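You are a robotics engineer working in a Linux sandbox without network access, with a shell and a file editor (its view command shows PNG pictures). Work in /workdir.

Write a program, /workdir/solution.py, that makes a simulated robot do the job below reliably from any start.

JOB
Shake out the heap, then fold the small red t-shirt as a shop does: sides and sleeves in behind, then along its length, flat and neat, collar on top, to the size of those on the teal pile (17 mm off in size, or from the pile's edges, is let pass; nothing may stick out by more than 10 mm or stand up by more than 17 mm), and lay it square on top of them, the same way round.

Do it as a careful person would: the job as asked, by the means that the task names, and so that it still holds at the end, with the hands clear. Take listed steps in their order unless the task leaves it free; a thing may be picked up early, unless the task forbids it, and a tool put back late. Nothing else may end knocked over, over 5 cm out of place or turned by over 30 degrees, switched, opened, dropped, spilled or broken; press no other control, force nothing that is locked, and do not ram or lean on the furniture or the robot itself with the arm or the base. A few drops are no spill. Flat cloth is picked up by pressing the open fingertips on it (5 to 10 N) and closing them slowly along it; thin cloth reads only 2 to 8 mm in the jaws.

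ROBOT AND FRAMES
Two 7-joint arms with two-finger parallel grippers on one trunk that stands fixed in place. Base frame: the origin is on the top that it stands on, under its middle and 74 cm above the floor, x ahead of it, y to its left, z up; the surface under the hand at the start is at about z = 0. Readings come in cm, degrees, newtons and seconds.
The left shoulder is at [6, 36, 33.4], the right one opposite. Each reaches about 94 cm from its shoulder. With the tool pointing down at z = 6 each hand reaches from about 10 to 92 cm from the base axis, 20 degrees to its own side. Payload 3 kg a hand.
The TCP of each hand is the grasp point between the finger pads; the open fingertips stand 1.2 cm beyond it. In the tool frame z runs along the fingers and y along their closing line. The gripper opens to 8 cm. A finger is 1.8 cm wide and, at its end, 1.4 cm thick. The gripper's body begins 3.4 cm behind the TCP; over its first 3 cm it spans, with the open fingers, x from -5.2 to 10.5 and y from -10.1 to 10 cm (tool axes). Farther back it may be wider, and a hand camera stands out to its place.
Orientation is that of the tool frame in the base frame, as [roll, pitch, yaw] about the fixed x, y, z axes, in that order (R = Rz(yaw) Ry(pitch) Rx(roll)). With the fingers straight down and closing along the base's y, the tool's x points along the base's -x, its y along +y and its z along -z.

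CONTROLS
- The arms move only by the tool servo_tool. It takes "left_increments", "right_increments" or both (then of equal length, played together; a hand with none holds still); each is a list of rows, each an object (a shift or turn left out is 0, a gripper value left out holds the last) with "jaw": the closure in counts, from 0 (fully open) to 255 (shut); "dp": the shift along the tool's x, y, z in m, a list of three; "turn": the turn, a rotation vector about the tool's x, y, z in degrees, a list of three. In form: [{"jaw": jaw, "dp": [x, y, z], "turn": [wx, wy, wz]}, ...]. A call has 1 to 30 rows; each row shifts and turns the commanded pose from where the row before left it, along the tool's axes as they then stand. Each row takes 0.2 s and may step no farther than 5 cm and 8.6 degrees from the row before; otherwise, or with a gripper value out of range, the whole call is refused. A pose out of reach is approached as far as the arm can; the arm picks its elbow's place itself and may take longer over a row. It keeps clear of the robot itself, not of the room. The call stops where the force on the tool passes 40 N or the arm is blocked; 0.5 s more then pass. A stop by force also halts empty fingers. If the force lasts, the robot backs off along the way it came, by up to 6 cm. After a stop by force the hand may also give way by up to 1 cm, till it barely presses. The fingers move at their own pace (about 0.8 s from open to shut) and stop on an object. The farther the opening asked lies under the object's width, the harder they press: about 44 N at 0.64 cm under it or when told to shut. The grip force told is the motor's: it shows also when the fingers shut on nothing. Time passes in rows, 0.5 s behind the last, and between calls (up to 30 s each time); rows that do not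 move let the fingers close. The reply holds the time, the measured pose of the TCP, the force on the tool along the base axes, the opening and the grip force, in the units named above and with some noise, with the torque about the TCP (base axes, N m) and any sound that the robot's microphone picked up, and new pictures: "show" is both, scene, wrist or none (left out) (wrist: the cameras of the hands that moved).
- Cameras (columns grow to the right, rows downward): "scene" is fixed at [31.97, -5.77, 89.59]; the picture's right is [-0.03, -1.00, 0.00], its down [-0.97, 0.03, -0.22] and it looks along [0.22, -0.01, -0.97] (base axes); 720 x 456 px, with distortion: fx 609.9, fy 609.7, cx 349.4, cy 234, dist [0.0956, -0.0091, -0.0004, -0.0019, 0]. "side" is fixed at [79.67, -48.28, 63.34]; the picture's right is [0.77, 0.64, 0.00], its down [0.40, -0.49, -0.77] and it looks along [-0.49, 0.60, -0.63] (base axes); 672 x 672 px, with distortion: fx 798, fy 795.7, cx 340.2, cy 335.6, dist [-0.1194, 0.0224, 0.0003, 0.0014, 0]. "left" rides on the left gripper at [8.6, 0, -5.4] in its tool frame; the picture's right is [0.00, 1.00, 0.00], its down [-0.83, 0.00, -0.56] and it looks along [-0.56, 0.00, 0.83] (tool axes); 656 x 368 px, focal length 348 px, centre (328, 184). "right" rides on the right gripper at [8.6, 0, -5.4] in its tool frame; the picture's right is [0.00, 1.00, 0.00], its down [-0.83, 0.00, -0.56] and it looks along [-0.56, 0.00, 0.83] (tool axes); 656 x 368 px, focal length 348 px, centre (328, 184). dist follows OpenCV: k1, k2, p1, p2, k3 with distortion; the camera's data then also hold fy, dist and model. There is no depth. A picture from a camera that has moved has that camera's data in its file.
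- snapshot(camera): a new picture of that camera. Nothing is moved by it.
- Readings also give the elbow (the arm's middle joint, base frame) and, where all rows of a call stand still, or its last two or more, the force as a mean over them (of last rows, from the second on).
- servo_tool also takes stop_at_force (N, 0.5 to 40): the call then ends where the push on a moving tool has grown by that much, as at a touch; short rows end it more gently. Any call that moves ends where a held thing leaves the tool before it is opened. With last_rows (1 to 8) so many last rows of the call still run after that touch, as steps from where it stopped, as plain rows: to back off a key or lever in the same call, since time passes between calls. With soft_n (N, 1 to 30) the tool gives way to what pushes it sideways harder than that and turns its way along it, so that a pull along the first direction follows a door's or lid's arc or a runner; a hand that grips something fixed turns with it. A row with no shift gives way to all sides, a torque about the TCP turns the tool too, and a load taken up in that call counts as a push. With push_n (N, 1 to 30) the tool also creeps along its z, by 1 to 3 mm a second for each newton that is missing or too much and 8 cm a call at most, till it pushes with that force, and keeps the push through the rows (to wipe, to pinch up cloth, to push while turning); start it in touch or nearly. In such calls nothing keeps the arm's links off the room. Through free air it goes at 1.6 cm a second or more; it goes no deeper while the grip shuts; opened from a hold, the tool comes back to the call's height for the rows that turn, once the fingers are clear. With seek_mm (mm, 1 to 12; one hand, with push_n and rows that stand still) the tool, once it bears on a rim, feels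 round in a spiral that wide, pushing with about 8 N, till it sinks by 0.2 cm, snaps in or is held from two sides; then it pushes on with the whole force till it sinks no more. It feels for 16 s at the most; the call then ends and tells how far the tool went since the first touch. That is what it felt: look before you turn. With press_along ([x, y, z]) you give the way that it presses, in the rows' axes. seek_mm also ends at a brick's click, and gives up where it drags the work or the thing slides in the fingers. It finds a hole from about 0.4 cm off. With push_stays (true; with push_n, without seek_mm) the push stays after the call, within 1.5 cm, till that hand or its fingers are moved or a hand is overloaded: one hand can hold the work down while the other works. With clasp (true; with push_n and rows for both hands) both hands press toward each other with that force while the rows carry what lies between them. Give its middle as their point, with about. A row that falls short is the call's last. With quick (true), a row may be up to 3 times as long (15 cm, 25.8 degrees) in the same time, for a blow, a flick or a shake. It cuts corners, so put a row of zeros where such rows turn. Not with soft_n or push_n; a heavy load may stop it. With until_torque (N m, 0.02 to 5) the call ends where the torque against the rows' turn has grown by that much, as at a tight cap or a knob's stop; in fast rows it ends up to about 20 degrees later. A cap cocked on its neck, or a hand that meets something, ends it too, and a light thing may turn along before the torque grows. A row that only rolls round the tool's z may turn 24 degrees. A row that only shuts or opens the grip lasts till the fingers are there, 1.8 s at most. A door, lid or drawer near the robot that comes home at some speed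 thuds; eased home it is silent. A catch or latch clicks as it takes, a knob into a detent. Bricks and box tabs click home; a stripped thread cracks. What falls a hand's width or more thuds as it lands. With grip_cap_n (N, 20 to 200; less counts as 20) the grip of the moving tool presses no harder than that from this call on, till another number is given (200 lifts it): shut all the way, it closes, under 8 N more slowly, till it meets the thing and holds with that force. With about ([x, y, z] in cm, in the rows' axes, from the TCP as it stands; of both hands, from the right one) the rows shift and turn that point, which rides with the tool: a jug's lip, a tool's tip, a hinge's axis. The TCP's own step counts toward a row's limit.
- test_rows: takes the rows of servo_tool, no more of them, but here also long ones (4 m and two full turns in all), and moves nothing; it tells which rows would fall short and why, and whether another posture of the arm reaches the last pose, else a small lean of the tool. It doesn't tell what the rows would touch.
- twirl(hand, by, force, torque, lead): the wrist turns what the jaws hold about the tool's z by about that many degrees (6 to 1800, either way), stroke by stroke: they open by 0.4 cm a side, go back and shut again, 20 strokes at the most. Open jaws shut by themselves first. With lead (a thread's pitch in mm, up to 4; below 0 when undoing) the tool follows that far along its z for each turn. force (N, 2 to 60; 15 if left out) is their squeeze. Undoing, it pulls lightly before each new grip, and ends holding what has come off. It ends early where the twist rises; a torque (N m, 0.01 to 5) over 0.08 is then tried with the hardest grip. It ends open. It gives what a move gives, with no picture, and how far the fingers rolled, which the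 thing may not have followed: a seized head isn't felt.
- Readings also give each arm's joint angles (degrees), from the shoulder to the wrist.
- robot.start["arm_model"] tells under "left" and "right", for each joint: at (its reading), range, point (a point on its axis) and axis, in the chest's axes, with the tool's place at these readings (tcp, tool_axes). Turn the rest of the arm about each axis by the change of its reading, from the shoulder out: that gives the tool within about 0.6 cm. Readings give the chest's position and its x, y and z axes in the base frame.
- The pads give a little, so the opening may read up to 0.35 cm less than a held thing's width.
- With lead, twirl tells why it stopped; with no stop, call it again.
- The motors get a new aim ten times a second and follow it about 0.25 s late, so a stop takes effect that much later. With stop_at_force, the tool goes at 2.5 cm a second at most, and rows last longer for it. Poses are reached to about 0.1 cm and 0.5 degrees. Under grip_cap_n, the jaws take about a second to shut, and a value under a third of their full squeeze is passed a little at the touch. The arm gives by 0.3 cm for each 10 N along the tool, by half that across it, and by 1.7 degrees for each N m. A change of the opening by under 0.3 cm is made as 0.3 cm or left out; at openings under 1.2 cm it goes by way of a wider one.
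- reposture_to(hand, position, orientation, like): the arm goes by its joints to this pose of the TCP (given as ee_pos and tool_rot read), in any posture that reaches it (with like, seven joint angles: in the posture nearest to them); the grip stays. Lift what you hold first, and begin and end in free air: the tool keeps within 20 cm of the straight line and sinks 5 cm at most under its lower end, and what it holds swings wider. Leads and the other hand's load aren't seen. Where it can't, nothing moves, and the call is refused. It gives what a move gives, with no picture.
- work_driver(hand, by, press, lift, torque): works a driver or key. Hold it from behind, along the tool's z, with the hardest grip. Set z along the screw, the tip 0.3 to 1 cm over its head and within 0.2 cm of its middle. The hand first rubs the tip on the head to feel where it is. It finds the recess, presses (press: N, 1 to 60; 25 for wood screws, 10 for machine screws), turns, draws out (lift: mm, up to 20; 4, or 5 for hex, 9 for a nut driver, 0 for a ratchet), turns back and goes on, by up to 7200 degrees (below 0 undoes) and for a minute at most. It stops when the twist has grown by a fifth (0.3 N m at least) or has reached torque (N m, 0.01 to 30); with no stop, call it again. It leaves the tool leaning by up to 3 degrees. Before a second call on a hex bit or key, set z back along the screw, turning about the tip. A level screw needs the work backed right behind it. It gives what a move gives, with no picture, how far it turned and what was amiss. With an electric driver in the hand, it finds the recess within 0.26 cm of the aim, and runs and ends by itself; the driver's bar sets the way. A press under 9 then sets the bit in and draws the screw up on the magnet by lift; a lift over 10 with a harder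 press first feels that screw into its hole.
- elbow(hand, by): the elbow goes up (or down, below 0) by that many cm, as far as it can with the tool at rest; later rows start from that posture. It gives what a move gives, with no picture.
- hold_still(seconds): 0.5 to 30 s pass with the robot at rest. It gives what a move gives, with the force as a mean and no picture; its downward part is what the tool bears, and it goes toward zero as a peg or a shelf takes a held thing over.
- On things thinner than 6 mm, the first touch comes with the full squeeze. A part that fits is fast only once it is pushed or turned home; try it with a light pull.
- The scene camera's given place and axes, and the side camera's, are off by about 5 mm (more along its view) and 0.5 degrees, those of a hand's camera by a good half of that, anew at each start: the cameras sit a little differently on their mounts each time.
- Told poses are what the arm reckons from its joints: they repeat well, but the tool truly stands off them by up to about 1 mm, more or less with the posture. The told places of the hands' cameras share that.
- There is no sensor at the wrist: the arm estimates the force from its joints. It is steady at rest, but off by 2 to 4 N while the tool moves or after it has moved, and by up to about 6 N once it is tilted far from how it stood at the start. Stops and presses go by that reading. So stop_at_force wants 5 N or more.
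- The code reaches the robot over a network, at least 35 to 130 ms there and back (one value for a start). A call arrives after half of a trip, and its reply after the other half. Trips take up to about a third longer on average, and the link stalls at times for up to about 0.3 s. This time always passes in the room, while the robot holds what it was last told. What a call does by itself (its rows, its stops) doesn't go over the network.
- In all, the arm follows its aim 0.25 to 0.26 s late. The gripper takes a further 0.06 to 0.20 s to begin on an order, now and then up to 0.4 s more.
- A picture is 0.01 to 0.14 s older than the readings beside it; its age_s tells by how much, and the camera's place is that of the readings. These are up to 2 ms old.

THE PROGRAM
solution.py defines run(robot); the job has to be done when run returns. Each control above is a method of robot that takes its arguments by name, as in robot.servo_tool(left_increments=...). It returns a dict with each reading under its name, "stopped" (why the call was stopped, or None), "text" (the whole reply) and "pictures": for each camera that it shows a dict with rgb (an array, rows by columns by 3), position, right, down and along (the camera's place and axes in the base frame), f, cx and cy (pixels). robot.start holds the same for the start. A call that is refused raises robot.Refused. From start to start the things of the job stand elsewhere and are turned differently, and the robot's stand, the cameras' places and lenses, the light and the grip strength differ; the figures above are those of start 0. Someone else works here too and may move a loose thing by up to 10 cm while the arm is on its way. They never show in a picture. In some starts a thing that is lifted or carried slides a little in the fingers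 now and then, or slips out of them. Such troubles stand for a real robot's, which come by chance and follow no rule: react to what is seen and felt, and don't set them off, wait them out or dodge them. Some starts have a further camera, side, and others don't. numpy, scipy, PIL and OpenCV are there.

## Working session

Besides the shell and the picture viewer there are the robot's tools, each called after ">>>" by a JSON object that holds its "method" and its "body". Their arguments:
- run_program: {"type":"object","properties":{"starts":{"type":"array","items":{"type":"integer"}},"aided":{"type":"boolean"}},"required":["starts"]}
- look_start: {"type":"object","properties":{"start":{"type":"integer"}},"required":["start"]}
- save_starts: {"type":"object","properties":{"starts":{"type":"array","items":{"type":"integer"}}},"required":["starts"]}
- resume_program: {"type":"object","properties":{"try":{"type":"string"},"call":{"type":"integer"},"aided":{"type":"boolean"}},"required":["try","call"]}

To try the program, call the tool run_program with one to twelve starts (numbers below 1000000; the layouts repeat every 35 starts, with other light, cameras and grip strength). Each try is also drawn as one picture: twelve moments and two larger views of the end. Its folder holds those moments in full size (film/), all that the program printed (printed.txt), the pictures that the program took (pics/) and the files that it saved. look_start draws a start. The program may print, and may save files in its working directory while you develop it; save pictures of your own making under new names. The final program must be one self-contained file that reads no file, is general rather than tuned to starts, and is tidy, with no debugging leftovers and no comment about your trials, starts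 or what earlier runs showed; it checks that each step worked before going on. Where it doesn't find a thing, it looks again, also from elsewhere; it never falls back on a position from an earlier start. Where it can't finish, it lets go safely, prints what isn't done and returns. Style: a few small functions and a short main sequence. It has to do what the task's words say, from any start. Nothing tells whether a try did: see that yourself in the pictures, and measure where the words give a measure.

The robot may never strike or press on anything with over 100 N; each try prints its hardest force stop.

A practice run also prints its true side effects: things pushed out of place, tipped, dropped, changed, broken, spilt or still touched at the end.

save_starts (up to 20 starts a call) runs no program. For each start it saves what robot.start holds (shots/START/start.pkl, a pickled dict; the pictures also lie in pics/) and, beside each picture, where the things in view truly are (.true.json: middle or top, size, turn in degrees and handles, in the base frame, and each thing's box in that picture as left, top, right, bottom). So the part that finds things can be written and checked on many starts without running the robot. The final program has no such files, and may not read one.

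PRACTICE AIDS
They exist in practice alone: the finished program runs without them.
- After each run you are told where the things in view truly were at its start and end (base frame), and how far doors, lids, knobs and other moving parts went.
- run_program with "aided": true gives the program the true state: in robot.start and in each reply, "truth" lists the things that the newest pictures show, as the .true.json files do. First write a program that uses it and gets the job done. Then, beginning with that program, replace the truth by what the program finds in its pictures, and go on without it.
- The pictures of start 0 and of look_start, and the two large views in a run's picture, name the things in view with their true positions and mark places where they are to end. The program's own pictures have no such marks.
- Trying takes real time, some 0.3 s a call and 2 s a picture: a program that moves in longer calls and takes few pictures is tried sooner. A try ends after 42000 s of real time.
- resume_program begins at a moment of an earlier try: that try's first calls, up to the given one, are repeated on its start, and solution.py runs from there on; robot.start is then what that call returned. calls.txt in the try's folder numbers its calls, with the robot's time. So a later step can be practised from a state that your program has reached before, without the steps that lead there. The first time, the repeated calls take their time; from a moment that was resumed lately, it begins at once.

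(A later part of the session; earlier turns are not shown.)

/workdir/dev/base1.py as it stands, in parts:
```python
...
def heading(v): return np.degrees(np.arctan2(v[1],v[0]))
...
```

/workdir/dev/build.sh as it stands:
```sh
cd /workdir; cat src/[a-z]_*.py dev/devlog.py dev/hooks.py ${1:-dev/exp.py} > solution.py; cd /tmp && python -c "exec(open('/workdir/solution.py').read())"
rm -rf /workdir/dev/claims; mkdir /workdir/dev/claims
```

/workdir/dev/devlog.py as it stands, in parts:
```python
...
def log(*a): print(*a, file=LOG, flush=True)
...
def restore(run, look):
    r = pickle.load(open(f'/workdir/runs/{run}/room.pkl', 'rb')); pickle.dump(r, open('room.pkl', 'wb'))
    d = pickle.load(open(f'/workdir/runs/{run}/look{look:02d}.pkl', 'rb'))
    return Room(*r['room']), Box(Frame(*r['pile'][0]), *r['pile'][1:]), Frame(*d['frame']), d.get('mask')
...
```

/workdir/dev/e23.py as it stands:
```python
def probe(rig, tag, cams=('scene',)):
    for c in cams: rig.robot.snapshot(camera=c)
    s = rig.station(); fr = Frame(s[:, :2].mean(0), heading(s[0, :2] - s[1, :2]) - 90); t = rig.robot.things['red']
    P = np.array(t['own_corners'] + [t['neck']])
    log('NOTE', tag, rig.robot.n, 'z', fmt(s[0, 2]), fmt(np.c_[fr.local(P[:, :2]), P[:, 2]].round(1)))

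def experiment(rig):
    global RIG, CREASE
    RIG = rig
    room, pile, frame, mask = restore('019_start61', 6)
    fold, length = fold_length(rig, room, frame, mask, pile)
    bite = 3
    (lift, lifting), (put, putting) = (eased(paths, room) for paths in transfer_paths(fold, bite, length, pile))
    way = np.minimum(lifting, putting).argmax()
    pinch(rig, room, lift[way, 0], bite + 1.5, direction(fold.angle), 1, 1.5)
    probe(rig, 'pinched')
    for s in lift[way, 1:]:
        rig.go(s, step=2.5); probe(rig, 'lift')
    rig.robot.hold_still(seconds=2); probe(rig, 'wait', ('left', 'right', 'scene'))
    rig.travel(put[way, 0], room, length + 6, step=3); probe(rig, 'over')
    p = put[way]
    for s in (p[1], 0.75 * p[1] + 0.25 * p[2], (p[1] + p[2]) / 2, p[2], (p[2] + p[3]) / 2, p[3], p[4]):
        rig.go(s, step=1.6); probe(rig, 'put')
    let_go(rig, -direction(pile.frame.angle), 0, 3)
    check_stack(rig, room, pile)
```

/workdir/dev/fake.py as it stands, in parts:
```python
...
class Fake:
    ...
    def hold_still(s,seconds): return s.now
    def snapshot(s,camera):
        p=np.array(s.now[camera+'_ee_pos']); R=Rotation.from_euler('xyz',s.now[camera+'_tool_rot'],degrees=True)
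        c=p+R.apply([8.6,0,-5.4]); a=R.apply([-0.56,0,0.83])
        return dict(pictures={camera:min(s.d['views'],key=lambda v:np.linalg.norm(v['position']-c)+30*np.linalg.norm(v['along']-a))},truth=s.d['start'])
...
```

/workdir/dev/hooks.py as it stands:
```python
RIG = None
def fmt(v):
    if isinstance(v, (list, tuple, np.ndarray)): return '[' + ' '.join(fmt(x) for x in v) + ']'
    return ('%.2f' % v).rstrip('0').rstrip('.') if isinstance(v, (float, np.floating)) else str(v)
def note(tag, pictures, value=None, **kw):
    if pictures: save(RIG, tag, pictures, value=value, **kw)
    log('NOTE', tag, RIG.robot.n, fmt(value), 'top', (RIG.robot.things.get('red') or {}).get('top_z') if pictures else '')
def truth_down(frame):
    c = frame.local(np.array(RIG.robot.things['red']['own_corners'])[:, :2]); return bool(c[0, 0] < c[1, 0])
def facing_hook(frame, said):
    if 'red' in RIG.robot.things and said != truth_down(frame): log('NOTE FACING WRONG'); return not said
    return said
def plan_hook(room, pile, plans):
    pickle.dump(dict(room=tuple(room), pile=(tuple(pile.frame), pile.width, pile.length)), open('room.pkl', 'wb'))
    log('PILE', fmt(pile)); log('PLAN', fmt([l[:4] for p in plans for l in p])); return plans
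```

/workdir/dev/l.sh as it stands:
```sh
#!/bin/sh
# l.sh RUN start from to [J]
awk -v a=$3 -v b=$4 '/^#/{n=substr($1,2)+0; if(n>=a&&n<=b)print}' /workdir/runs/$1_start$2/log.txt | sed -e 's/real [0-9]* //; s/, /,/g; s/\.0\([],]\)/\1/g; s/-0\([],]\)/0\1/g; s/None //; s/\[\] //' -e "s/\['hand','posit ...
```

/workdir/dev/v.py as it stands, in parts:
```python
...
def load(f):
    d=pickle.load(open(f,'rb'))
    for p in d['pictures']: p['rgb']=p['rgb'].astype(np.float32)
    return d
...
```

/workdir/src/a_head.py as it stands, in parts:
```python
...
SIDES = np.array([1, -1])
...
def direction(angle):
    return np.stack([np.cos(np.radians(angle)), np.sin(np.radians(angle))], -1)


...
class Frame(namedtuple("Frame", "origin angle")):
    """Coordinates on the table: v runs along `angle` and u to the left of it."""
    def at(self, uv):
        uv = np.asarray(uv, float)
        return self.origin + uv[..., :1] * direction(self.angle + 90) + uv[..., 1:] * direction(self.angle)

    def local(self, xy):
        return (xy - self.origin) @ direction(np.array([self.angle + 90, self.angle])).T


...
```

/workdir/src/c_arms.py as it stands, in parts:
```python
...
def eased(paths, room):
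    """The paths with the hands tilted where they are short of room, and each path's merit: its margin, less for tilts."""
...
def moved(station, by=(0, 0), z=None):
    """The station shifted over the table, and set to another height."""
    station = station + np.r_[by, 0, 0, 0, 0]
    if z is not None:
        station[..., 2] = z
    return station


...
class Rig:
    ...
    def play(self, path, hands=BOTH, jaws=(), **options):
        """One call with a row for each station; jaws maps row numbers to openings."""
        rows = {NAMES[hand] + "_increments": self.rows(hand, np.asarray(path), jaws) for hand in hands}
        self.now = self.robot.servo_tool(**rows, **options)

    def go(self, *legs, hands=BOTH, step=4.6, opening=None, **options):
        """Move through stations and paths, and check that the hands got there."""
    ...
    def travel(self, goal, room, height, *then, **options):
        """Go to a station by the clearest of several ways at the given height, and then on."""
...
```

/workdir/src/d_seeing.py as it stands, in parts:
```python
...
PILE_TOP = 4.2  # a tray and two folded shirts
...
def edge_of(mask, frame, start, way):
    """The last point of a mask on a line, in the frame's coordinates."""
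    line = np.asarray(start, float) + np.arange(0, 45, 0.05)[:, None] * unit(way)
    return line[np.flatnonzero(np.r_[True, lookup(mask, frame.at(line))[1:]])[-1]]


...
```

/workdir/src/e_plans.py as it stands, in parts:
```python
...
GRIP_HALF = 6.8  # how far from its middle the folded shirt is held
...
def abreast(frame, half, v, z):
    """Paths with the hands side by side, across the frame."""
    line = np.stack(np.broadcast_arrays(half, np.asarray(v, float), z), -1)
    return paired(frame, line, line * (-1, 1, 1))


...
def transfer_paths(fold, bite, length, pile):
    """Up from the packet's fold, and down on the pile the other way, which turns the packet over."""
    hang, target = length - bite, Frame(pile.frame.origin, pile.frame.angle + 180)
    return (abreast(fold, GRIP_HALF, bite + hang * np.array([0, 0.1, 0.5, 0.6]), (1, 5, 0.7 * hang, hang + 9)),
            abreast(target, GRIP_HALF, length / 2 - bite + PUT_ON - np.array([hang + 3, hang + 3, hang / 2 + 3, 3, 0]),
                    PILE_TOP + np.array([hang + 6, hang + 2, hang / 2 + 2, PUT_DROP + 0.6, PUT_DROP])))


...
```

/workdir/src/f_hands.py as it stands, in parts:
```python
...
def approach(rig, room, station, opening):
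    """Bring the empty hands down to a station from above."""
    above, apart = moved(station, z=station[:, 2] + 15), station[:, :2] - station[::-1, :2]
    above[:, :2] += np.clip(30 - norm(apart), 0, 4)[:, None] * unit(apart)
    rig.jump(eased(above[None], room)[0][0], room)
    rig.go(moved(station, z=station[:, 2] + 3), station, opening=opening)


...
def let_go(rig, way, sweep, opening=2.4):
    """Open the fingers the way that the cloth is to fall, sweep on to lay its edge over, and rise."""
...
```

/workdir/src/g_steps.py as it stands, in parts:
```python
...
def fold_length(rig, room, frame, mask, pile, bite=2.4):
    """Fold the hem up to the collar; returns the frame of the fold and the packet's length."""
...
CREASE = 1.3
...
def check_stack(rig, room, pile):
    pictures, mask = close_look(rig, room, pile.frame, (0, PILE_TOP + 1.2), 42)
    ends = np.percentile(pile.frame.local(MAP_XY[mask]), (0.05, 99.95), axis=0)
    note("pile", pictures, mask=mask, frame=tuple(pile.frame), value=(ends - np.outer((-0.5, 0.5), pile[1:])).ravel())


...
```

View /workdir/viz/b.jpg

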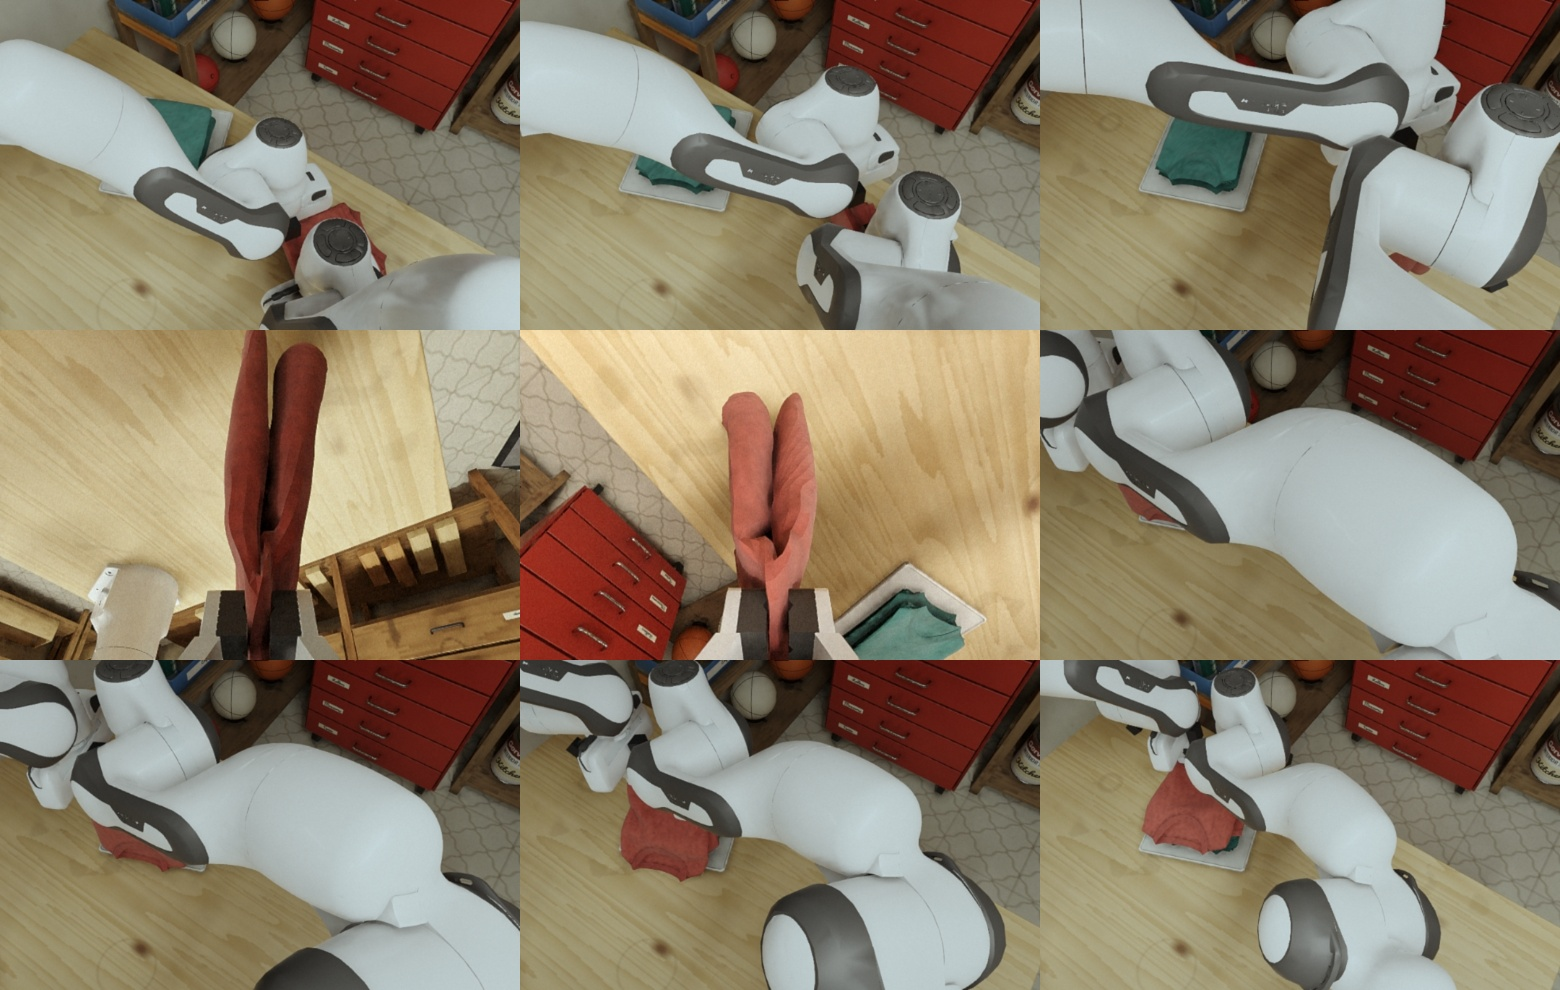

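View /workdir/viz/a.jpg

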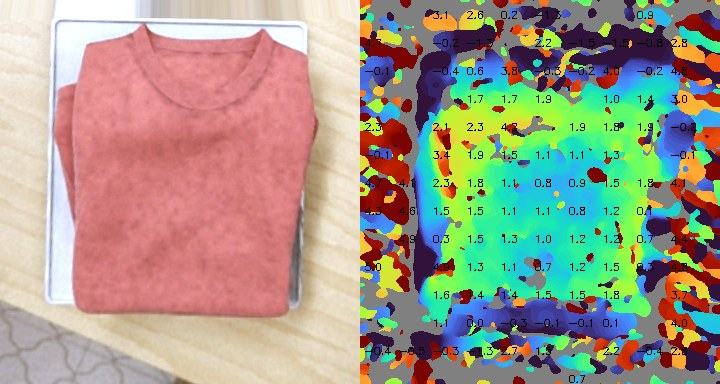

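```bash
cd /workdir && python - <<'E'
import json,glob,collections
c=collections.Counter()
for f in glob.glob('shots/*/pics/*scene*.true.json'):
    c[str(sorted((t['name'][:8],t['size'],t['foot_top_z'][1]) for t in json.load(open(f))['things'] if 'size' in t))]+=1
for k,v in c.items(): print(v,k)
s=open('dev/e23.py').read()
s=s.replace("    bite = 3\n","    bite = 3; global GRIP_HALF; GRIP_HALF = 5.5\n").replace("    for s in (p[1], 0.75 * p[1] + 0.25 * p[2], (p[1] + p[2]) / 2, p[2], (p[2] + p[3]) / 2, p[3], p[4]):","    for s in (p[1:3], p[3:]):").replace("    for s in lift[way, 1:]:","    for s in [lift[way, 1:]]:").replace("    rig.robot.hold_still(seconds=2); probe(rig, 'wait', ('left', 'right', 'scene'))\n","").replace("probe(rig, 'over')","probe(rig, 'over', ('left', 'right', 'scene'))")
open('dev/e23.py','w').write(s)
E
sh dev/build.sh dev/e23.py
```

```text
33 [('folded t', [18.9, 22.9, 2.1], 2.7), ('folded t', [18.9, 22.9, 2.1], 4.7), ('t-shirt ', [24.0, 27.0, 0.9], 0.9)]
1 [('folded t', [18.9, 22.9, 2.1], 4.7)]
1 []
```

>>> {"method": "resume_program", "body": {"try": "019_start61", "call": 127, "aided": true}}

```text
start 61: the program ran to its end; ended at 350 s after 35 calls; force stops 0; side effects: none; picture: runs/024_start61/film.png
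truly, at the start (base frame, cm): small red t-shirt middle [55.9, -14.2, 3.1], its own corners (two of the hem, then the upper outer ends) [[59.2, -14.2, 0.8], [57.1, -12.7, 0.1], [53.4, -4.1, 0.1], [54.9, -24.5, 0.2]], the middle of its top edge [51.1, -14.3, 0.2], 21% lying open; folded teal t-shirt middle [57.7, 21.9, 3.6], turned 105.0 degrees; folded teal t-shirt middle [56.9, 21.3, 1.5], turned 103.0 degrees; t-shirt tray middle [57.3, 21.3, 0.5], turned 104.0 degrees
truly, at the end (base frame, cm): small red t-shirt middle [58.2, 22.3, 6.0], its own corners (two of the hem, then the upper outer ends) [[52.9, 13.7, 5.7], [50.2, 23.4, 5.4], [55.1, 16.3, 6.9], [52.9, 26.1, 5.8]], the middle of its top edge [45.6, 19.9, 4.0], 29% lying open; folded teal t-shirt middle [57.7, 21.9, 3.6], turned 105.0 degrees; folded teal t-shirt middle [56.9, 21.3, 1.5], turned 103.0 degrees; t-shirt tray middle [57.3, 21.3, 0.5], turned 104.0 degrees
```

```bash
cd /workdir; grep -E 'NOTE|TROU|REFU' runs/024_start61/log.txt; sh dev/l.sh 024 61 14 40 | cut -c1-170; python dev/h.py 024 61/1 u='(-15,15)' v='(-16,16)' z=4.7 n=2
```

```text
NOTE length 13 [[17.95 17.95 17.9 17.65 17.7 17.65 17.5] 0.13 21.5] top 3.7
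NOTE pinched 19 z 1.04 [[-1.6 16.8 0.4] [1.2 16.4 0.8] [-5 9 1.2] [4.7 10.1 1.5] [0.7 18.5 0.2]]
NOTE lift 21 z 27.13 [[-5.5 2.2 9.3] [2.5 1.9 9.4] [-5.2 -0.7 15.2] [5 1 14.7] [0.9 -1.1 5.6]]
NOTE over 25 z 28.77 [[-5.7 1.9 10.4] [3.3 1.1 10.6] [-4.6 -0.9 16] [5.4 0.5 16.2] [1.7 -2 7.1]]
NOTE put 27 z 15.42 [[-5.6 -6.2 4.8] [3.2 -6.5 5.1] [-4.5 -5.8 6.8] [5.3 -3.6 6.1] [1.4 -10.9 0.7]]
NOTE put 29 z 7.47 [[-6.5 -14.9 5.7] [3.6 -14.7 5.5] [-4.6 -12 6.9] [5.5 -11.5 5.8] [1.5 -20.3 4]]
NOTE pile 35 [-0.97 0.05 0.73 1.01] top 8.5
#14 clk 310.2 l [47.8,-6.4,17.5,-130.1,-9,-10.5] F[-0.1,-0.7,-0.3] g2.4 r [53.4,-23.6,33.4,139.1,6.1,-5.2] F[0.4,1.4,0.4] g2.46 repos
#15 clk 312.8 l [47.7,-6.4,17.5,-130.1,-9,-10.5] F[0,-0.8,-0.3] g2.4 r [35.5,-20.9,17.5,49.8,0,0.1] F[-1.2,0.5,-0.1] g2.46 repos
#16 clk 315.1 l [45.1,-9.5,2.5,-130.7,-9,-10.8] F[0.2,-0.4,-2.3] g4.51 r [38,-18,2.5,49.7,-0.1,-0.2] F[0.3,1.3,1.2] g4.45 4 servo
#17 clk 317.2 l [44.9,-9.9,1,-130.6,-8.7,-11] F[-0.2,0.1,7] g4.51 r [37.9,-18,1.2,49.7,0,-0.3] F[0.3,0.5,1.2] g4.45 ['push_n'] 8 servo
#18 clk 319.6 l [46.5,-11.4,1,-130.6,-8.9,-10.9] F[-1.9,1.4,5.3] g0.86 r [39.6,-19.4,1.2,49.8,0.2,-0.3] F[-0.5,1.9,1.6] g0.77 9 servo
#20 clk 323.6 l [55.4,-18.2,27.1,-130.5,-12.9,-15] F[1.9,-1.5,2] g0.77 r [48.3,-26.7,27.4,49.3,-0.1,0.2] F[0.9,2,0.2] g0.77 13 servo
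#22 clk 328.2 l [43.2,23.5,28.8,-74.2,-9.9,-17.5] F[1.8,-0.4,-0.1] g0.77 r [46.1,12.9,28.7,105.6,0.1,-0.1] F[-1.6,1.3,0] g0.74 16 servo
#26 clk 331.3 l [52.3,26,15.4,-74.5,-9.8,-17.4] F[1.2,-1.6,-1.4] g0.77 r [55.1,15.4,15.5,105.6,-0.1,-0.1] F[-0.1,1.7,0.4] g0.74 11 servo
#28 clk 335.4 l [63.9,29.3,7.5,-74.4,5.1,-19.1] F[0.6,-0.5,0.7] g0.77 r [66.9,18.7,7.3,105.3,19,5.6] F[0.2,2.3,0.3] g0.74 11 servo
#30 clk 338.0 l [65.3,29.6,15.5,-74.4,5.3,-19.2] F[-0.1,-1.7,-0.6] g2.94 r [68.4,19.1,15.3,105.4,19.1,5.3] F[1.1,2.2,-0.2] g3.04 9 servo
#31 clk 341.2 l [65.3,29.6,15.4,-74.4,5.3,-19.2] F[-0.1,-2,-0.6] g2.94 r [47.3,-43.3,32,45.1,-0.1,-0.1] F[0,0.1,0.2] g3.04 repos
#32 clk 345.0 l [52.8,20.5,37.6,15.5,-7.5,-2.2] F[0,-0.2,0.6] g2.94 r [47.4,-43.3,32,45.1,0,0] F[0.4,0.1,-0.8] g3.04 repos
#34 clk 350.1 l [63.2,23.3,37.6,-164.5,7.7,2.1] F[-0.3,-0.9,0.6] g2.94 r [47.4,-43.3,32,45.1,0,0] F[0.4,0.2,-0.9] g3.04 repos
```

View /workdir/viz/a.jpg

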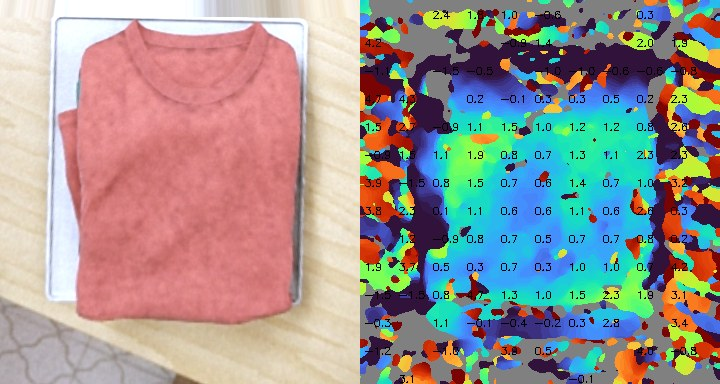

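```bash
cd /workdir && cat > dev/e25.py <<'E'
def probe(rig, tag, cams=('scene',)):
    for c in cams: rig.robot.snapshot(camera=c)
    s = rig.station(); fr = Frame(s[:, :2].mean(0), heading(s[0, :2] - s[1, :2]) - 90); t = rig.robot.things['red']
    P = np.array(t['own_corners'] + [t['neck']])
    log('NOTE', tag, rig.robot.n, 'z', fmt(s[0, 2]), fmt(np.c_[fr.local(P[:, :2]), P[:, 2]].round(1)))
    return P

def scoop(rig, room, station, opening, toward, lean, stack=0.8):
    slope = np.sin(np.radians(lean))
    station = station + np.r_[0, 0, 0, 0, lean * toward]
    approach(rig, room, moved(station, -opening / 2 * toward, 2.6), opening)
    rig.play([rig.station()] * 9, push_n=7)
    here, gaps = rig.station(), np.r_[np.linspace(opening, 0, 13)[1:], 0, 0, 0]
    inner = np.minimum(here[:, 2] + opening / 2 * slope, np.maximum(here[:, 2] + (gaps[:, None] - opening / 2) * slope, stack + 0.1))
    rig.play([moved(here, (opening - g) / 2 * toward, z - g / 2 * slope) for g, z in zip(gaps, inner)], BOTH, dict(enumerate(gaps[:12])))

def experiment(rig):
    global RIG, CREASE
    RIG = rig
    room, pile, frame, mask = restore('019_start61', 6)
    masks = []; cl = close_look
    globals()['close_look'] = lambda *a: (masks.append(cl(*a)), masks[-1])[1]
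    fold, length = fold_length(rig, room, frame, mask, pile); mask = masks[-1][1]
    half, bite, drag, drop, sweep = 7.5, 5.0, 2, 3.0, 3
    edge = np.mean([edge_of(mask, fold, (side * half, 10), (0, 1))[1] for side in SIDES])
    hang = edge - bite
    source = Frame(fold.at((0, hang)), fold.angle + 180)
    lift = abreast(source, half, hang * np.array([0, 0.15, 0.5, 0.6]), (1, 7, 0.7 * hang, hang + 10))
    put = abreast(pile.frame, half, hang - length / 2 - np.array([hang + drag, hang + drag, hang / 2 + drag, 3, 0]),
                  PILE_TOP + np.array([hang + 7, hang + 2, hang / 2 + 2, drop + 0.6, drop]))
    (lift, lifting), (put, putting) = (eased(paths, room) for paths in (lift, put))
    way = np.minimum(lifting, putting).argmax(); log('NOTE merits', lifting, putting)
    for lean in (10, 16, 20):
        scoop(rig, room, lift[way, 0], bite + 1.2, direction(source.angle), lean)
        probe(rig, 'pinched', ('left', 'right'))
        rig.go(lift[way, 1], step=1.5)
        if probe(rig, 'lifted', ('left', 'right'))[4, 2] > 2.5: break
        rig.go(moved(lift[way, 0], z=2.2), step=1.5); let_go(rig, direction(fold.angle), 3)
    rig.go(lift[way, 2:], step=2.5)
    rig.travel(put[way, 0], room, length + 6, step=3)
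    probe(rig, 'over', ('left', 'right'))
    rig.go(put[way, 1:], step=1.6)
    probe(rig, 'put', ('left', 'right'))
    let_go(rig, direction(pile.frame.angle), sweep, 3)
    check_stack(rig, room, pile)
E
sh dev/build.sh dev/e25.py
cat > dev/w.py <<'E'
"""w.py RUN_startS [first last] : sheet of the program's pictures"""
import cv2,numpy as np,sys,glob
fs=sorted(glob.glob(f'/workdir/runs/{sys.argv[1]}/pics/*.png'))[int(sys.argv[2]):int(sys.argv[3]) or None]
ims=[cv2.putText(cv2.resize(cv2.imread(f),(656,368))[:,140:516].copy(),f.split('/')[-1],(4,16),0,0.5,(255,0,0),1) for f in fs]
ims+=[ims[0]*0]*(-len(ims)%4)
cv2.imwrite('/workdir/viz/b.jpg',np.vstack([np.hstack(ims[i:i+4]) for i in range(0,len(ims),4)]))
E
```

```text
(no output)
```

>>> {"method": "resume_program", "body": {"try": "019_start61", "call": 127, "aided": true}}

```text
start 61: the program ran to its end; ended at 331 s after 29 calls; force stops 0; side effects: none; picture: runs/025_start61/film.png
truly, at the start (base frame, cm): small red t-shirt middle [55.9, -14.2, 3.1], its own corners (two of the hem, then the upper outer ends) [[59.2, -14.2, 0.8], [57.1, -12.7, 0.1], [53.4, -4.1, 0.1], [54.9, -24.5, 0.2]], the middle of its top edge [51.1, -14.3, 0.2], 21% lying open; folded teal t-shirt middle [57.7, 21.9, 3.6], turned 105.0 degrees; folded teal t-shirt middle [56.9, 21.3, 1.5], turned 103.0 degrees; t-shirt tray middle [57.3, 21.3, 0.5], turned 104.0 degrees
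truly, at the end (base frame, cm): small red t-shirt middle [48.1, -19.4, 1.3], its own corners (two of the hem, then the upper outer ends) [[53.6, -28.6, 0.6], [55.4, -24.6, 0.7], [46.2, -24.7, 1.2], [53.4, -17.7, 1.5]], the middle of its top edge [57.2, -26.5, 0.2], 27% lying open; folded teal t-shirt middle [56.9, 21.3, 1.5], turned 103.0 degrees; folded teal t-shirt middle [57.7, 21.9, 3.6], turned 105.0 degrees; t-shirt tray middle [57.3, 21.3, 0.5], turned 104.0 degrees
TROUBLE 29 a move was cut short: out of reach
```

```bash
cd /workdir; grep -E 'NOTE|TROU|REFU' runs/025_start61/log.txt; sh dev/l.sh 025 61 16 40 | grep servo | cut -c1-170; python dev/w.py 025_start61 3 -2; python dev/h.py 025 61/1 u='(-15,15)' v='(-16,16)' z=4.7 n=2
```

```text
NOTE length 13 [[17.7 17.7 17.65 17.65 17.7 17.9 17.7] 0.13 21.35] top 3.6
NOTE merits [-2.07  1.53] [-8.23  2.33]
NOTE pinched 20 z 2.05 [[-2.7 4.3 2] [1.3 3.6 2.5] [-5.3 -3.5 1.3] [4.5 -2.3 1.5] [-0 6 0.2]]
NOTE lifted 23 z 7.04 [[-3.5 5.9 4.1] [0.7 5.8 1.2] [-5.5 -1.4 1.3] [4.4 -0.3 1.5] [0.1 8.2 0.2]]
TROUBLE a move was cut short: out of reach clock: 331.1
#16 clk 315.2 l [59.5,-18.8,2.7,-130.2,-13.9,-1.1] F[-1.3,0.3,-0.2] g6.18 r [49.8,-30.5,2.5,49.7,-7.9,6.3] F[-0.9,0.1,0.1] g6.21 4 servo
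#17 clk 315.9 l [59.5,-18.8,2.7,-130.2,-13.8,-1.1] F[-0.3,0.4,-0.8] g6.18 r [49.7,-30.5,2.3,49.7,-7.8,6.2] F[-1.2,0.5,0.6] g6.21 ['push_n'] 9 servo
#18 clk 319.6 l [57.1,-16.8,2.1,-130.3,-13.4,-1.1] F[0.9,0,-1.4] g0.0 r [47.4,-28.4,1.8,49.6,-7.8,6.5] F[0.4,0.8,-0.6] g0.19 15 servo
#21 clk 321.1 l [55.6,-15.5,7,-130.2,-6.7,-7.7] F[0.6,-1.1,-0.2] g0.0 r [45.8,-27,7,49.8,-0.3,-0.2] F[-0.7,0.8,1.1] g0.19 4 servo
#24 clk 322.6 l [57.2,-17.2,2.2,-130.2,-6.5,-7.4] F[2.4,-0.9,-0.4] g0.0 r [47.5,-28.4,2.2,49.8,0.1,0.2] F[-0.2,1.2,0] g0.19 4 servo
#25 clk 325.2 l [61.1,-20.4,10.3,-130.2,-6.5,-7.5] F[0.3,-0.4,-0.2] g2.4 r [51.4,-31.8,10.3,49.8,0,0.3] F[1,1.8,-0.4] g2.37 9 servo
#26 clk 326.1 l [59.1,-16.9,17.9,-130.2,-6.3,-7.5] F[1.6,-2.2,-0.4] g2.4 r [49.4,-28.3,18,49.8,0.1,0.3] F[-0.2,0.4,0.5] g2.37 2 servo
#29 clk 331.1 l [60.5,-17.9,9.8,-130.2,-17.9,-4.1] F[1.7,-0.7,-2] g6.21 r [49.6,-30.7,6.5,49.6,-12.2,10.4] F[-0.7,2.3,0.8] g6.18 4 servoTraceback (most recent call last):
  File "/workdir/dev/h.py", line 23, in <module>
    st,k=s.split('/'); d=load(f'/workdir/runs/{a[0]}_start{st}/look{int(k):02d}.pkl'); u,v=eval(o.get('u','(-14,14)')),eval(o.get('v','(-6,24)')); z0=float(o.get('z',0))
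                         ~~~~^^^^^^^^^^^^^^^^^^^^^^^^^^^^^^^^^^^^^^^^^^^^^^^^^^^^^^^^
  File "<string>", line 6, in load
FileNotFoundError: [Errno 2] No such file or directory: '/workdir/runs/025_start61/look01.pkl'
```

View /workdir/viz/b.jpg

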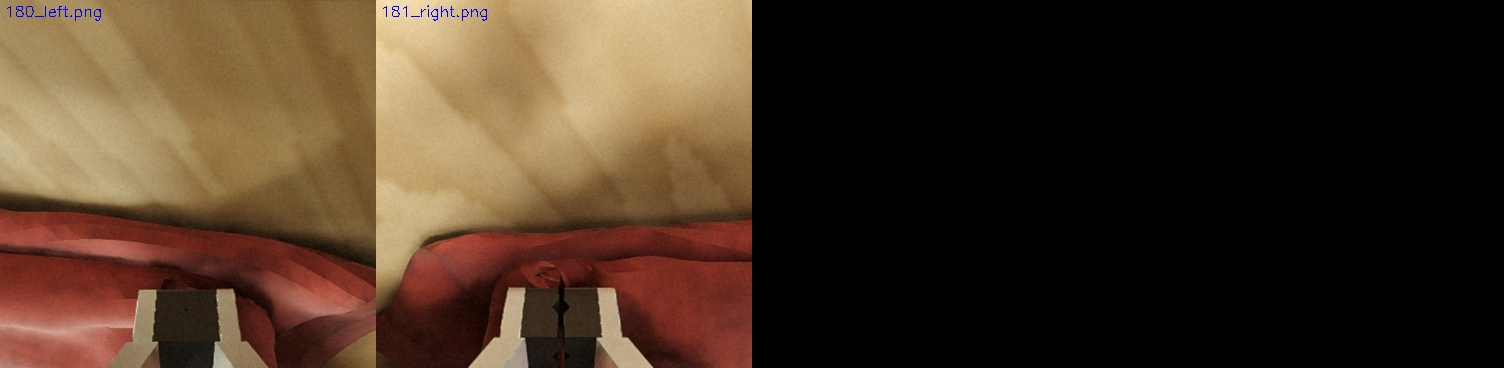

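View /workdir/viz/a.jpg

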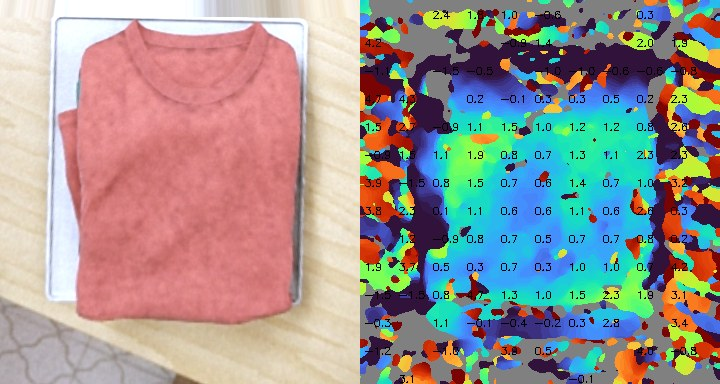

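```bash
cd /workdir && sh dev/l.sh 025 61 17 17 J; sed -i 's/    station = station + np.r_\[0, 0, 0, 0, lean \* toward\]/    station = eased(moved(station + np.r_[0, 0, 0, 0, lean * toward], -opening * toward)[None], room)[0][0]; station = moved(station, opening * toward)/; s/    rig.play(\[rig.station()\] \* 9, push_n=7)/&; log("TEXT", rig.now["text"][-400:])/' dev/e25.py; sh dev/build.sh dev/e25.py
```

```text
#17 clk 315.9 l [59.5,-18.8,2.7,-130.2,-13.8,-1.1] F[-0.3,0.4,-0.8] g6.18 r [49.7,-30.5,2.3,49.7,-7.8,6.2] F[-1.2,0.5,0.6] g6.21 ['push_n'] 9 servo J [29,91,65,25,-56,87,-79] [-1,22,6,142,11,24,-55] E [30,14,29] [25,-35,60]
```

>>> {"method": "resume_program", "body": {"try": "019_start61", "call": 127, "aided": true}}

```text
start 61: the program ran to its end; ended at 349 s after 36 calls; force stops 0; side effects: none; picture: runs/026_start61/film.png
truly, at the start (base frame, cm): small red t-shirt middle [55.9, -14.2, 3.1], its own corners (two of the hem, then the upper outer ends) [[59.2, -14.2, 0.8], [57.1, -12.7, 0.1], [53.4, -4.1, 0.1], [54.9, -24.5, 0.2]], the middle of its top edge [51.1, -14.3, 0.2], 21% lying open; folded teal t-shirt middle [57.7, 21.9, 3.6], turned 105.0 degrees; folded teal t-shirt middle [56.9, 21.3, 1.5], turned 103.0 degrees; t-shirt tray middle [57.3, 21.3, 0.5], turned 104.0 degrees
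truly, at the end (base frame, cm): small red t-shirt middle [58.1, 22.2, 6.1], its own corners (two of the hem, then the upper outer ends) [[49.2, 18.3, 6.4], [49.4, 20.4, 7.1], [58.9, 16.5, 6.8], [54.7, 25.9, 5.5]], the middle of its top edge [49.1, 20.3, 7.7], 26% lying open; folded teal t-shirt middle [57.7, 21.9, 3.6], turned 105.0 degrees; folded teal t-shirt middle [56.9, 21.3, 1.5], turned 103.0 degrees; t-shirt tray middle [57.3, 21.3, 0.5], turned 104.0 degrees
```

```bash
cd /workdir; grep -E 'NOTE|TROU|REFU' runs/026_start61/log.txt; sh dev/l.sh 026 61 16 40 | grep servo | cut -c1-170; python dev/w.py 026_start61 3 -2; python dev/h.py 026 61/1 u='(-15,15)' v='(-16,16)' z=4.7 n=2
```

```text
NOTE length 13 [[18.15 17.95 17.9 17.65 17.7 17.9 17.5] -0.13 21.46] top 3.8
NOTE merits [-2.04  1.58] [-8.24  2.33]
NOTE pinched 20 z 0.79 [[-1.8 2.8 2.3] [2.3 3.2 1.8] [-5.1 -3.6 0.7] [4.6 -2.7 1.3] [0.7 2.3 0.8]]
NOTE lifted 23 z 6.67 [[-1.8 1.9 7.7] [2 2.3 8.2] [-5.4 -1.9 2.8] [4.9 -2 4.1] [0.7 1.6 6.7]]
NOTE over 27 z 26.03 [[-2.3 1.3 27.5] [1.7 1.6 27.6] [-5.2 1.2 21.2] [4.9 -0.9 22.5] [0.7 1.5 26.4]]
NOTE put 30 z 7.28 [[-2 2 8.4] [1.8 2 8.9] [-5.4 3.5 6.5] [4.7 2.2 5.3] [0.8 1.8 7.3]]
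NOTE pile 36 [-0.39 1.25 -0.55 0.9] top 9.4
#16 clk 316.0 l [59.4,-19,2.6,-130.1,-17.3,-5.1] F[-0.2,0.6,0.3] g6.21 r [49.7,-30.5,2.7,49.9,-7.8,6.4] F[-1.1,1.1,0.3] g6.24 4 servo
#17 clk 318.4 l [58.9,-19.3,1,-130.1,-17,-5.2] F[-2.4,6.2,8.1] g6.08 r [49.5,-30.3,0.8,49.7,-7.2,6.1] F[-2.8,0.6,7.3] g6.21 ['push_n'] 9 servo
#18 clk 321.9 l [56.5,-17.3,0.8,-130.4,-17.5,-5.2] F[0.8,-2.4,4.1] g0.86 r [47.2,-28.2,0.8,49.7,-7.6,6] F[0.9,-0.4,5.7] g0.8 15 servo
#21 clk 323.7 l [55.3,-15.4,6.7,-130.2,-6.2,-7.5] F[-1.9,-0.2,1.8] g0.8 r [45.5,-27,6.7,49.6,0,0.1] F[1.2,2.8,0] g0.8 5 servo
#24 clk 326.2 l [50.3,-11.2,25,-130.6,-6.5,-7.6] F[1.6,-2.6,-0.3] g0.77 r [40.6,-22.7,25,50,-9.7,1.8] F[0.8,1.9,-0.4] g0.8 9 servo
#25 clk 330.8 l [68.1,32.6,26,-74.5,0,0.1] F[0.5,-1.3,0.4] g0.74 r [72.3,18,26,105.5,26.4,17.4] F[-0.7,4.8,-0.2] g0.77 20 servo
#28 clk 335.2 l [52,28,7.3,-74.3,-9.4,-17.5] F[3.5,-1.3,2.4] g0.74 r [56.1,13.6,7.2,105.2,0.1,0.2] F[-0.8,3.3,-0.6] g0.77 18 servo
#31 clk 337.8 l [46.8,26.5,15.3,-74.2,-9.6,-17.6] F[-1.4,-1.7,-1.4] g3.04 r [50.9,12.1,15.2,105.2,0,0.2] F[1.4,1.9,0] g2.98 9 servo
```

View /workdir/viz/b.jpg

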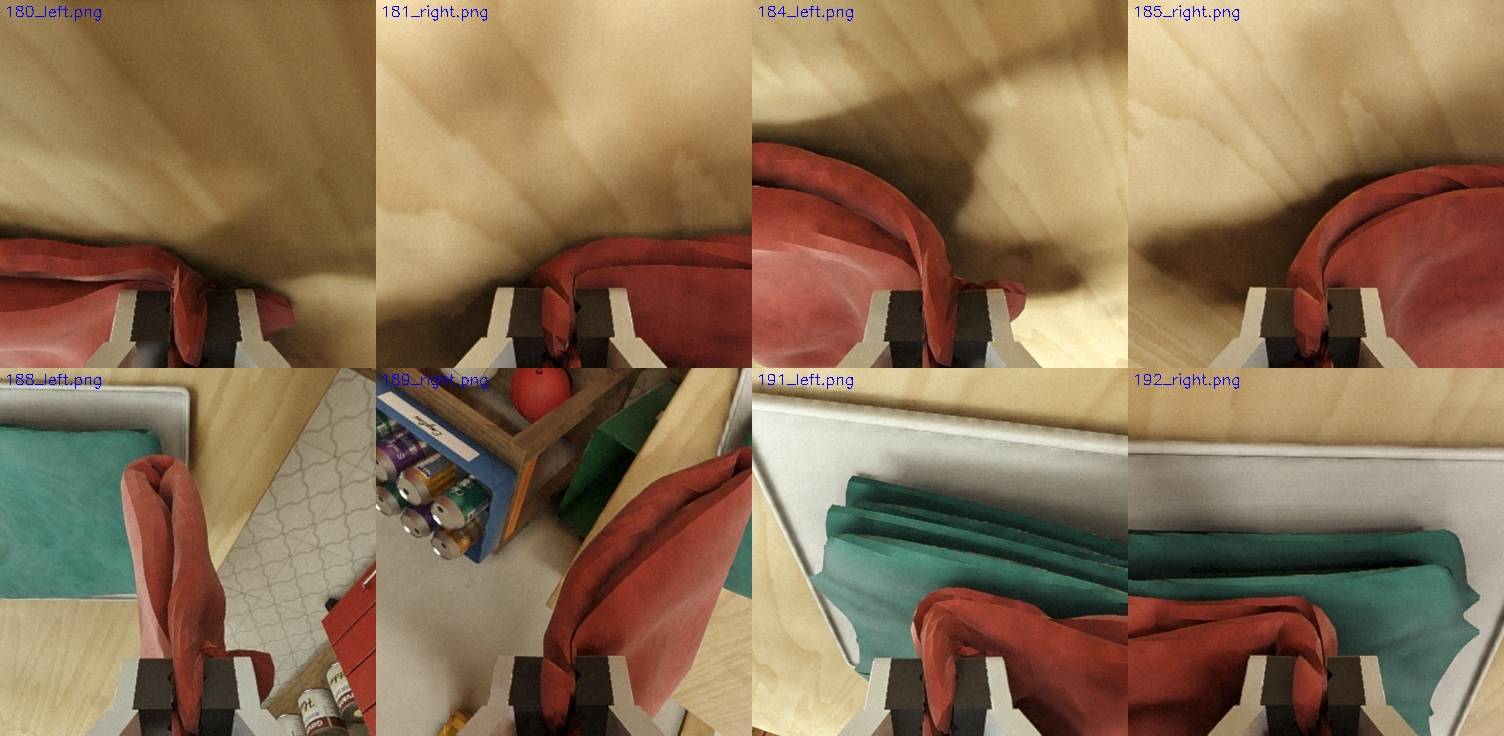

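View /workdir/viz/a.jpg

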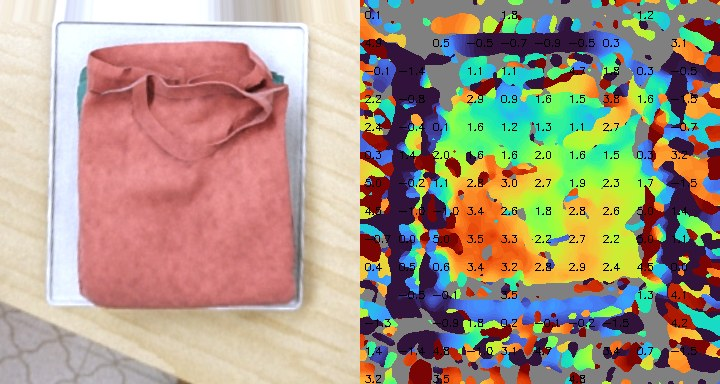

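```bash
cd /workdir && python - <<'E'
s=open('dev/e25.py').read(); s=s[:s.index('def experiment')]
s+='''def experiment(rig):
    global RIG, GRIP_HALF
    RIG = rig
    room, pile, frame, mask = restore('019_start61', 6)
    fold, length = fold_length(rig, room, frame, mask, pile)
    bite = 2.8; GRIP_HALF = 5.6
    (lift, lifting), (put, putting) = (eased(paths, room) for paths in transfer_paths(fold, bite, length, pile))
    way = np.minimum(lifting, putting).argmax()
    scoop(rig, room, lift[way, 0], bite + 1.2, direction(fold.angle), 10)
    probe(rig, 'pinched', ('left', 'right'))
    rig.go(lift[way, 1:], step=2.5); probe(rig, 'lift')
    rig.travel(put[way, 0], room, length + 6, step=2); probe(rig, 'over', ('left', 'right'))
    rig.go(put[way, 1:], step=1.6); probe(rig, 'put', ('left', 'right'))
    let_go(rig, -direction(pile.frame.angle), 0, 3)
    check_stack(rig, room, pile)
'''
open('dev/e27.py','w').write(s)
E
sh dev/build.sh dev/e27.py
```

```text
(no output)
```

>>> {"method": "resume_program", "body": {"try": "019_start61", "call": 127, "aided": true}}

```text
start 61: the program ran to its end; ended at 322 s after 21 calls; force stops 0; side effects: child tee is still touched; picture: runs/027_start61/film.png
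truly, at the start (base frame, cm): small red t-shirt middle [55.9, -14.2, 3.1], its own corners (two of the hem, then the upper outer ends) [[59.2, -14.2, 0.8], [57.1, -12.7, 0.1], [53.4, -4.1, 0.1], [54.9, -24.5, 0.2]], the middle of its top edge [51.1, -14.3, 0.2], 21% lying open; folded teal t-shirt middle [57.7, 21.9, 3.6], turned 105.0 degrees; folded teal t-shirt middle [56.9, 21.3, 1.5], turned 103.0 degrees; t-shirt tray middle [57.3, 21.3, 0.5], turned 104.0 degrees
truly, at the end (base frame, cm): small red t-shirt middle [48.7, -19.8, 1.1], its own corners (two of the hem, then the upper outer ends) [[55.4, -27.0, 0.4], [56.1, -24.8, 0.7], [46.4, -24.8, 1.2], [53.8, -18.2, 1.6]], the middle of its top edge [57.4, -26.8, 0.2], 26% lying open; folded teal t-shirt middle [56.9, 21.3, 1.5], turned 103.0 degrees; t-shirt tray middle [57.3, 21.3, 0.5], turned 104.0 degrees; folded teal t-shirt middle [57.7, 21.9, 3.6], turned 105.0 degrees
TROUBLE 21 a move was cut short: stopped in row 1 (left hand): the arm was blocked (arm near the other arm); the commanded pose is now the measured one
```

```bash
cd /workdir; grep -E 'NOTE|TROU|REFU' runs/027_start61/log.txt; sh dev/l.sh 027 61 16 40 | grep servo | cut -c1-170; python dev/w.py 027_start61 3 -2; python dev/h.py 027 61/1 u='(-15,15)' v='(-16,16)' z=4.7 n=2; python -c "
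import cv2
a=cv2.imread('viz/a.jpg');b=cv2.imread('viz/b.jpg');b[368:,752:]=cv2.resize(a,(752,368));cv2.imwrite('viz/b.jpg',b)"
```

```text
NOTE length 13 [[18.25 18 17.65 17.65 17.7 17.65 17.5] 0.31 21.17] top 3.9
NOTE pinched 20 z 0.92 [[-0.5 17.5 0.4] [1.4 16.4 0.8] [-5.1 9.3 1.2] [4.8 10.3 1.6] [1 18.8 0.2]]
TROUBLE a move was cut short: stopped in row 1 (left hand): the arm was blocked (arm near the other arm); the commanded pose is now the measured one clock: 322.1
#16 clk 316.6 l [45.5,-9.5,2.6,-131.2,-1.8,-17.3] F[-0.5,-0.1,-1.1] g4.03 r [38.1,-17.8,2.5,49,10.5,-2.8] F[-1.1,0.4,-1] g4.0 4 servo
#17 clk 319.0 l [45.5,-10.1,0.9,-131,-1.7,-17.2] F[0.7,1.4,5.2] g4.03 r [38.6,-17.9,0.7,48.9,10.6,-2.7] F[-0.1,1.5,2.6] g4.0 ['push_n'] 9 servo
#18 clk 321.1 l [46.3,-10.8,0.9,-131.5,-1.3,-17.3] F[-0.8,0.4,3.7] g1.41 r [39.3,-18.6,0.8,49.3,10.8,-3.2] F[0.7,1.7,3.8] g1.38 stopped in row 8 (left hand): the arm was 
#21 clk 322.1 l [46.4,-10.8,1,-131.5,-1.4,-17] F[-0.8,-0.6,2.3] g1.34 r [39.2,-18.6,0.9,49.2,10.4,-3.1] F[0.5,3.2,2.5] g1.34 stopped in row 1 (left hand): the arm was bloTraceback (most recent call last):
  File "/workdir/dev/w.py", line 5, in <module>
    ims+=[ims[0]*0]*(-len(ims)%4)
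          ~~~^^^
IndexError: list index out of range
Traceback (most recent call last):
  File "/workdir/dev/h.py", line 23, in <module>
    st,k=s.split('/'); d=load(f'/workdir/runs/{a[0]}_start{st}/look{int(k):02d}.pkl'); u,v=eval(o.get('u','(-14,14)')),eval(o.get('v','(-6,24)')); z0=float(o.get('z',0))
                         ~~~~^^^^^^^^^^^^^^^^^^^^^^^^^^^^^^^^^^^^^^^^^^^^^^^^^^^^^^^^
  File "<string>", line 6, in load
FileNotFoundError: [Errno 2] No such file or directory: '/workdir/runs/027_start61/look01.pkl'
```

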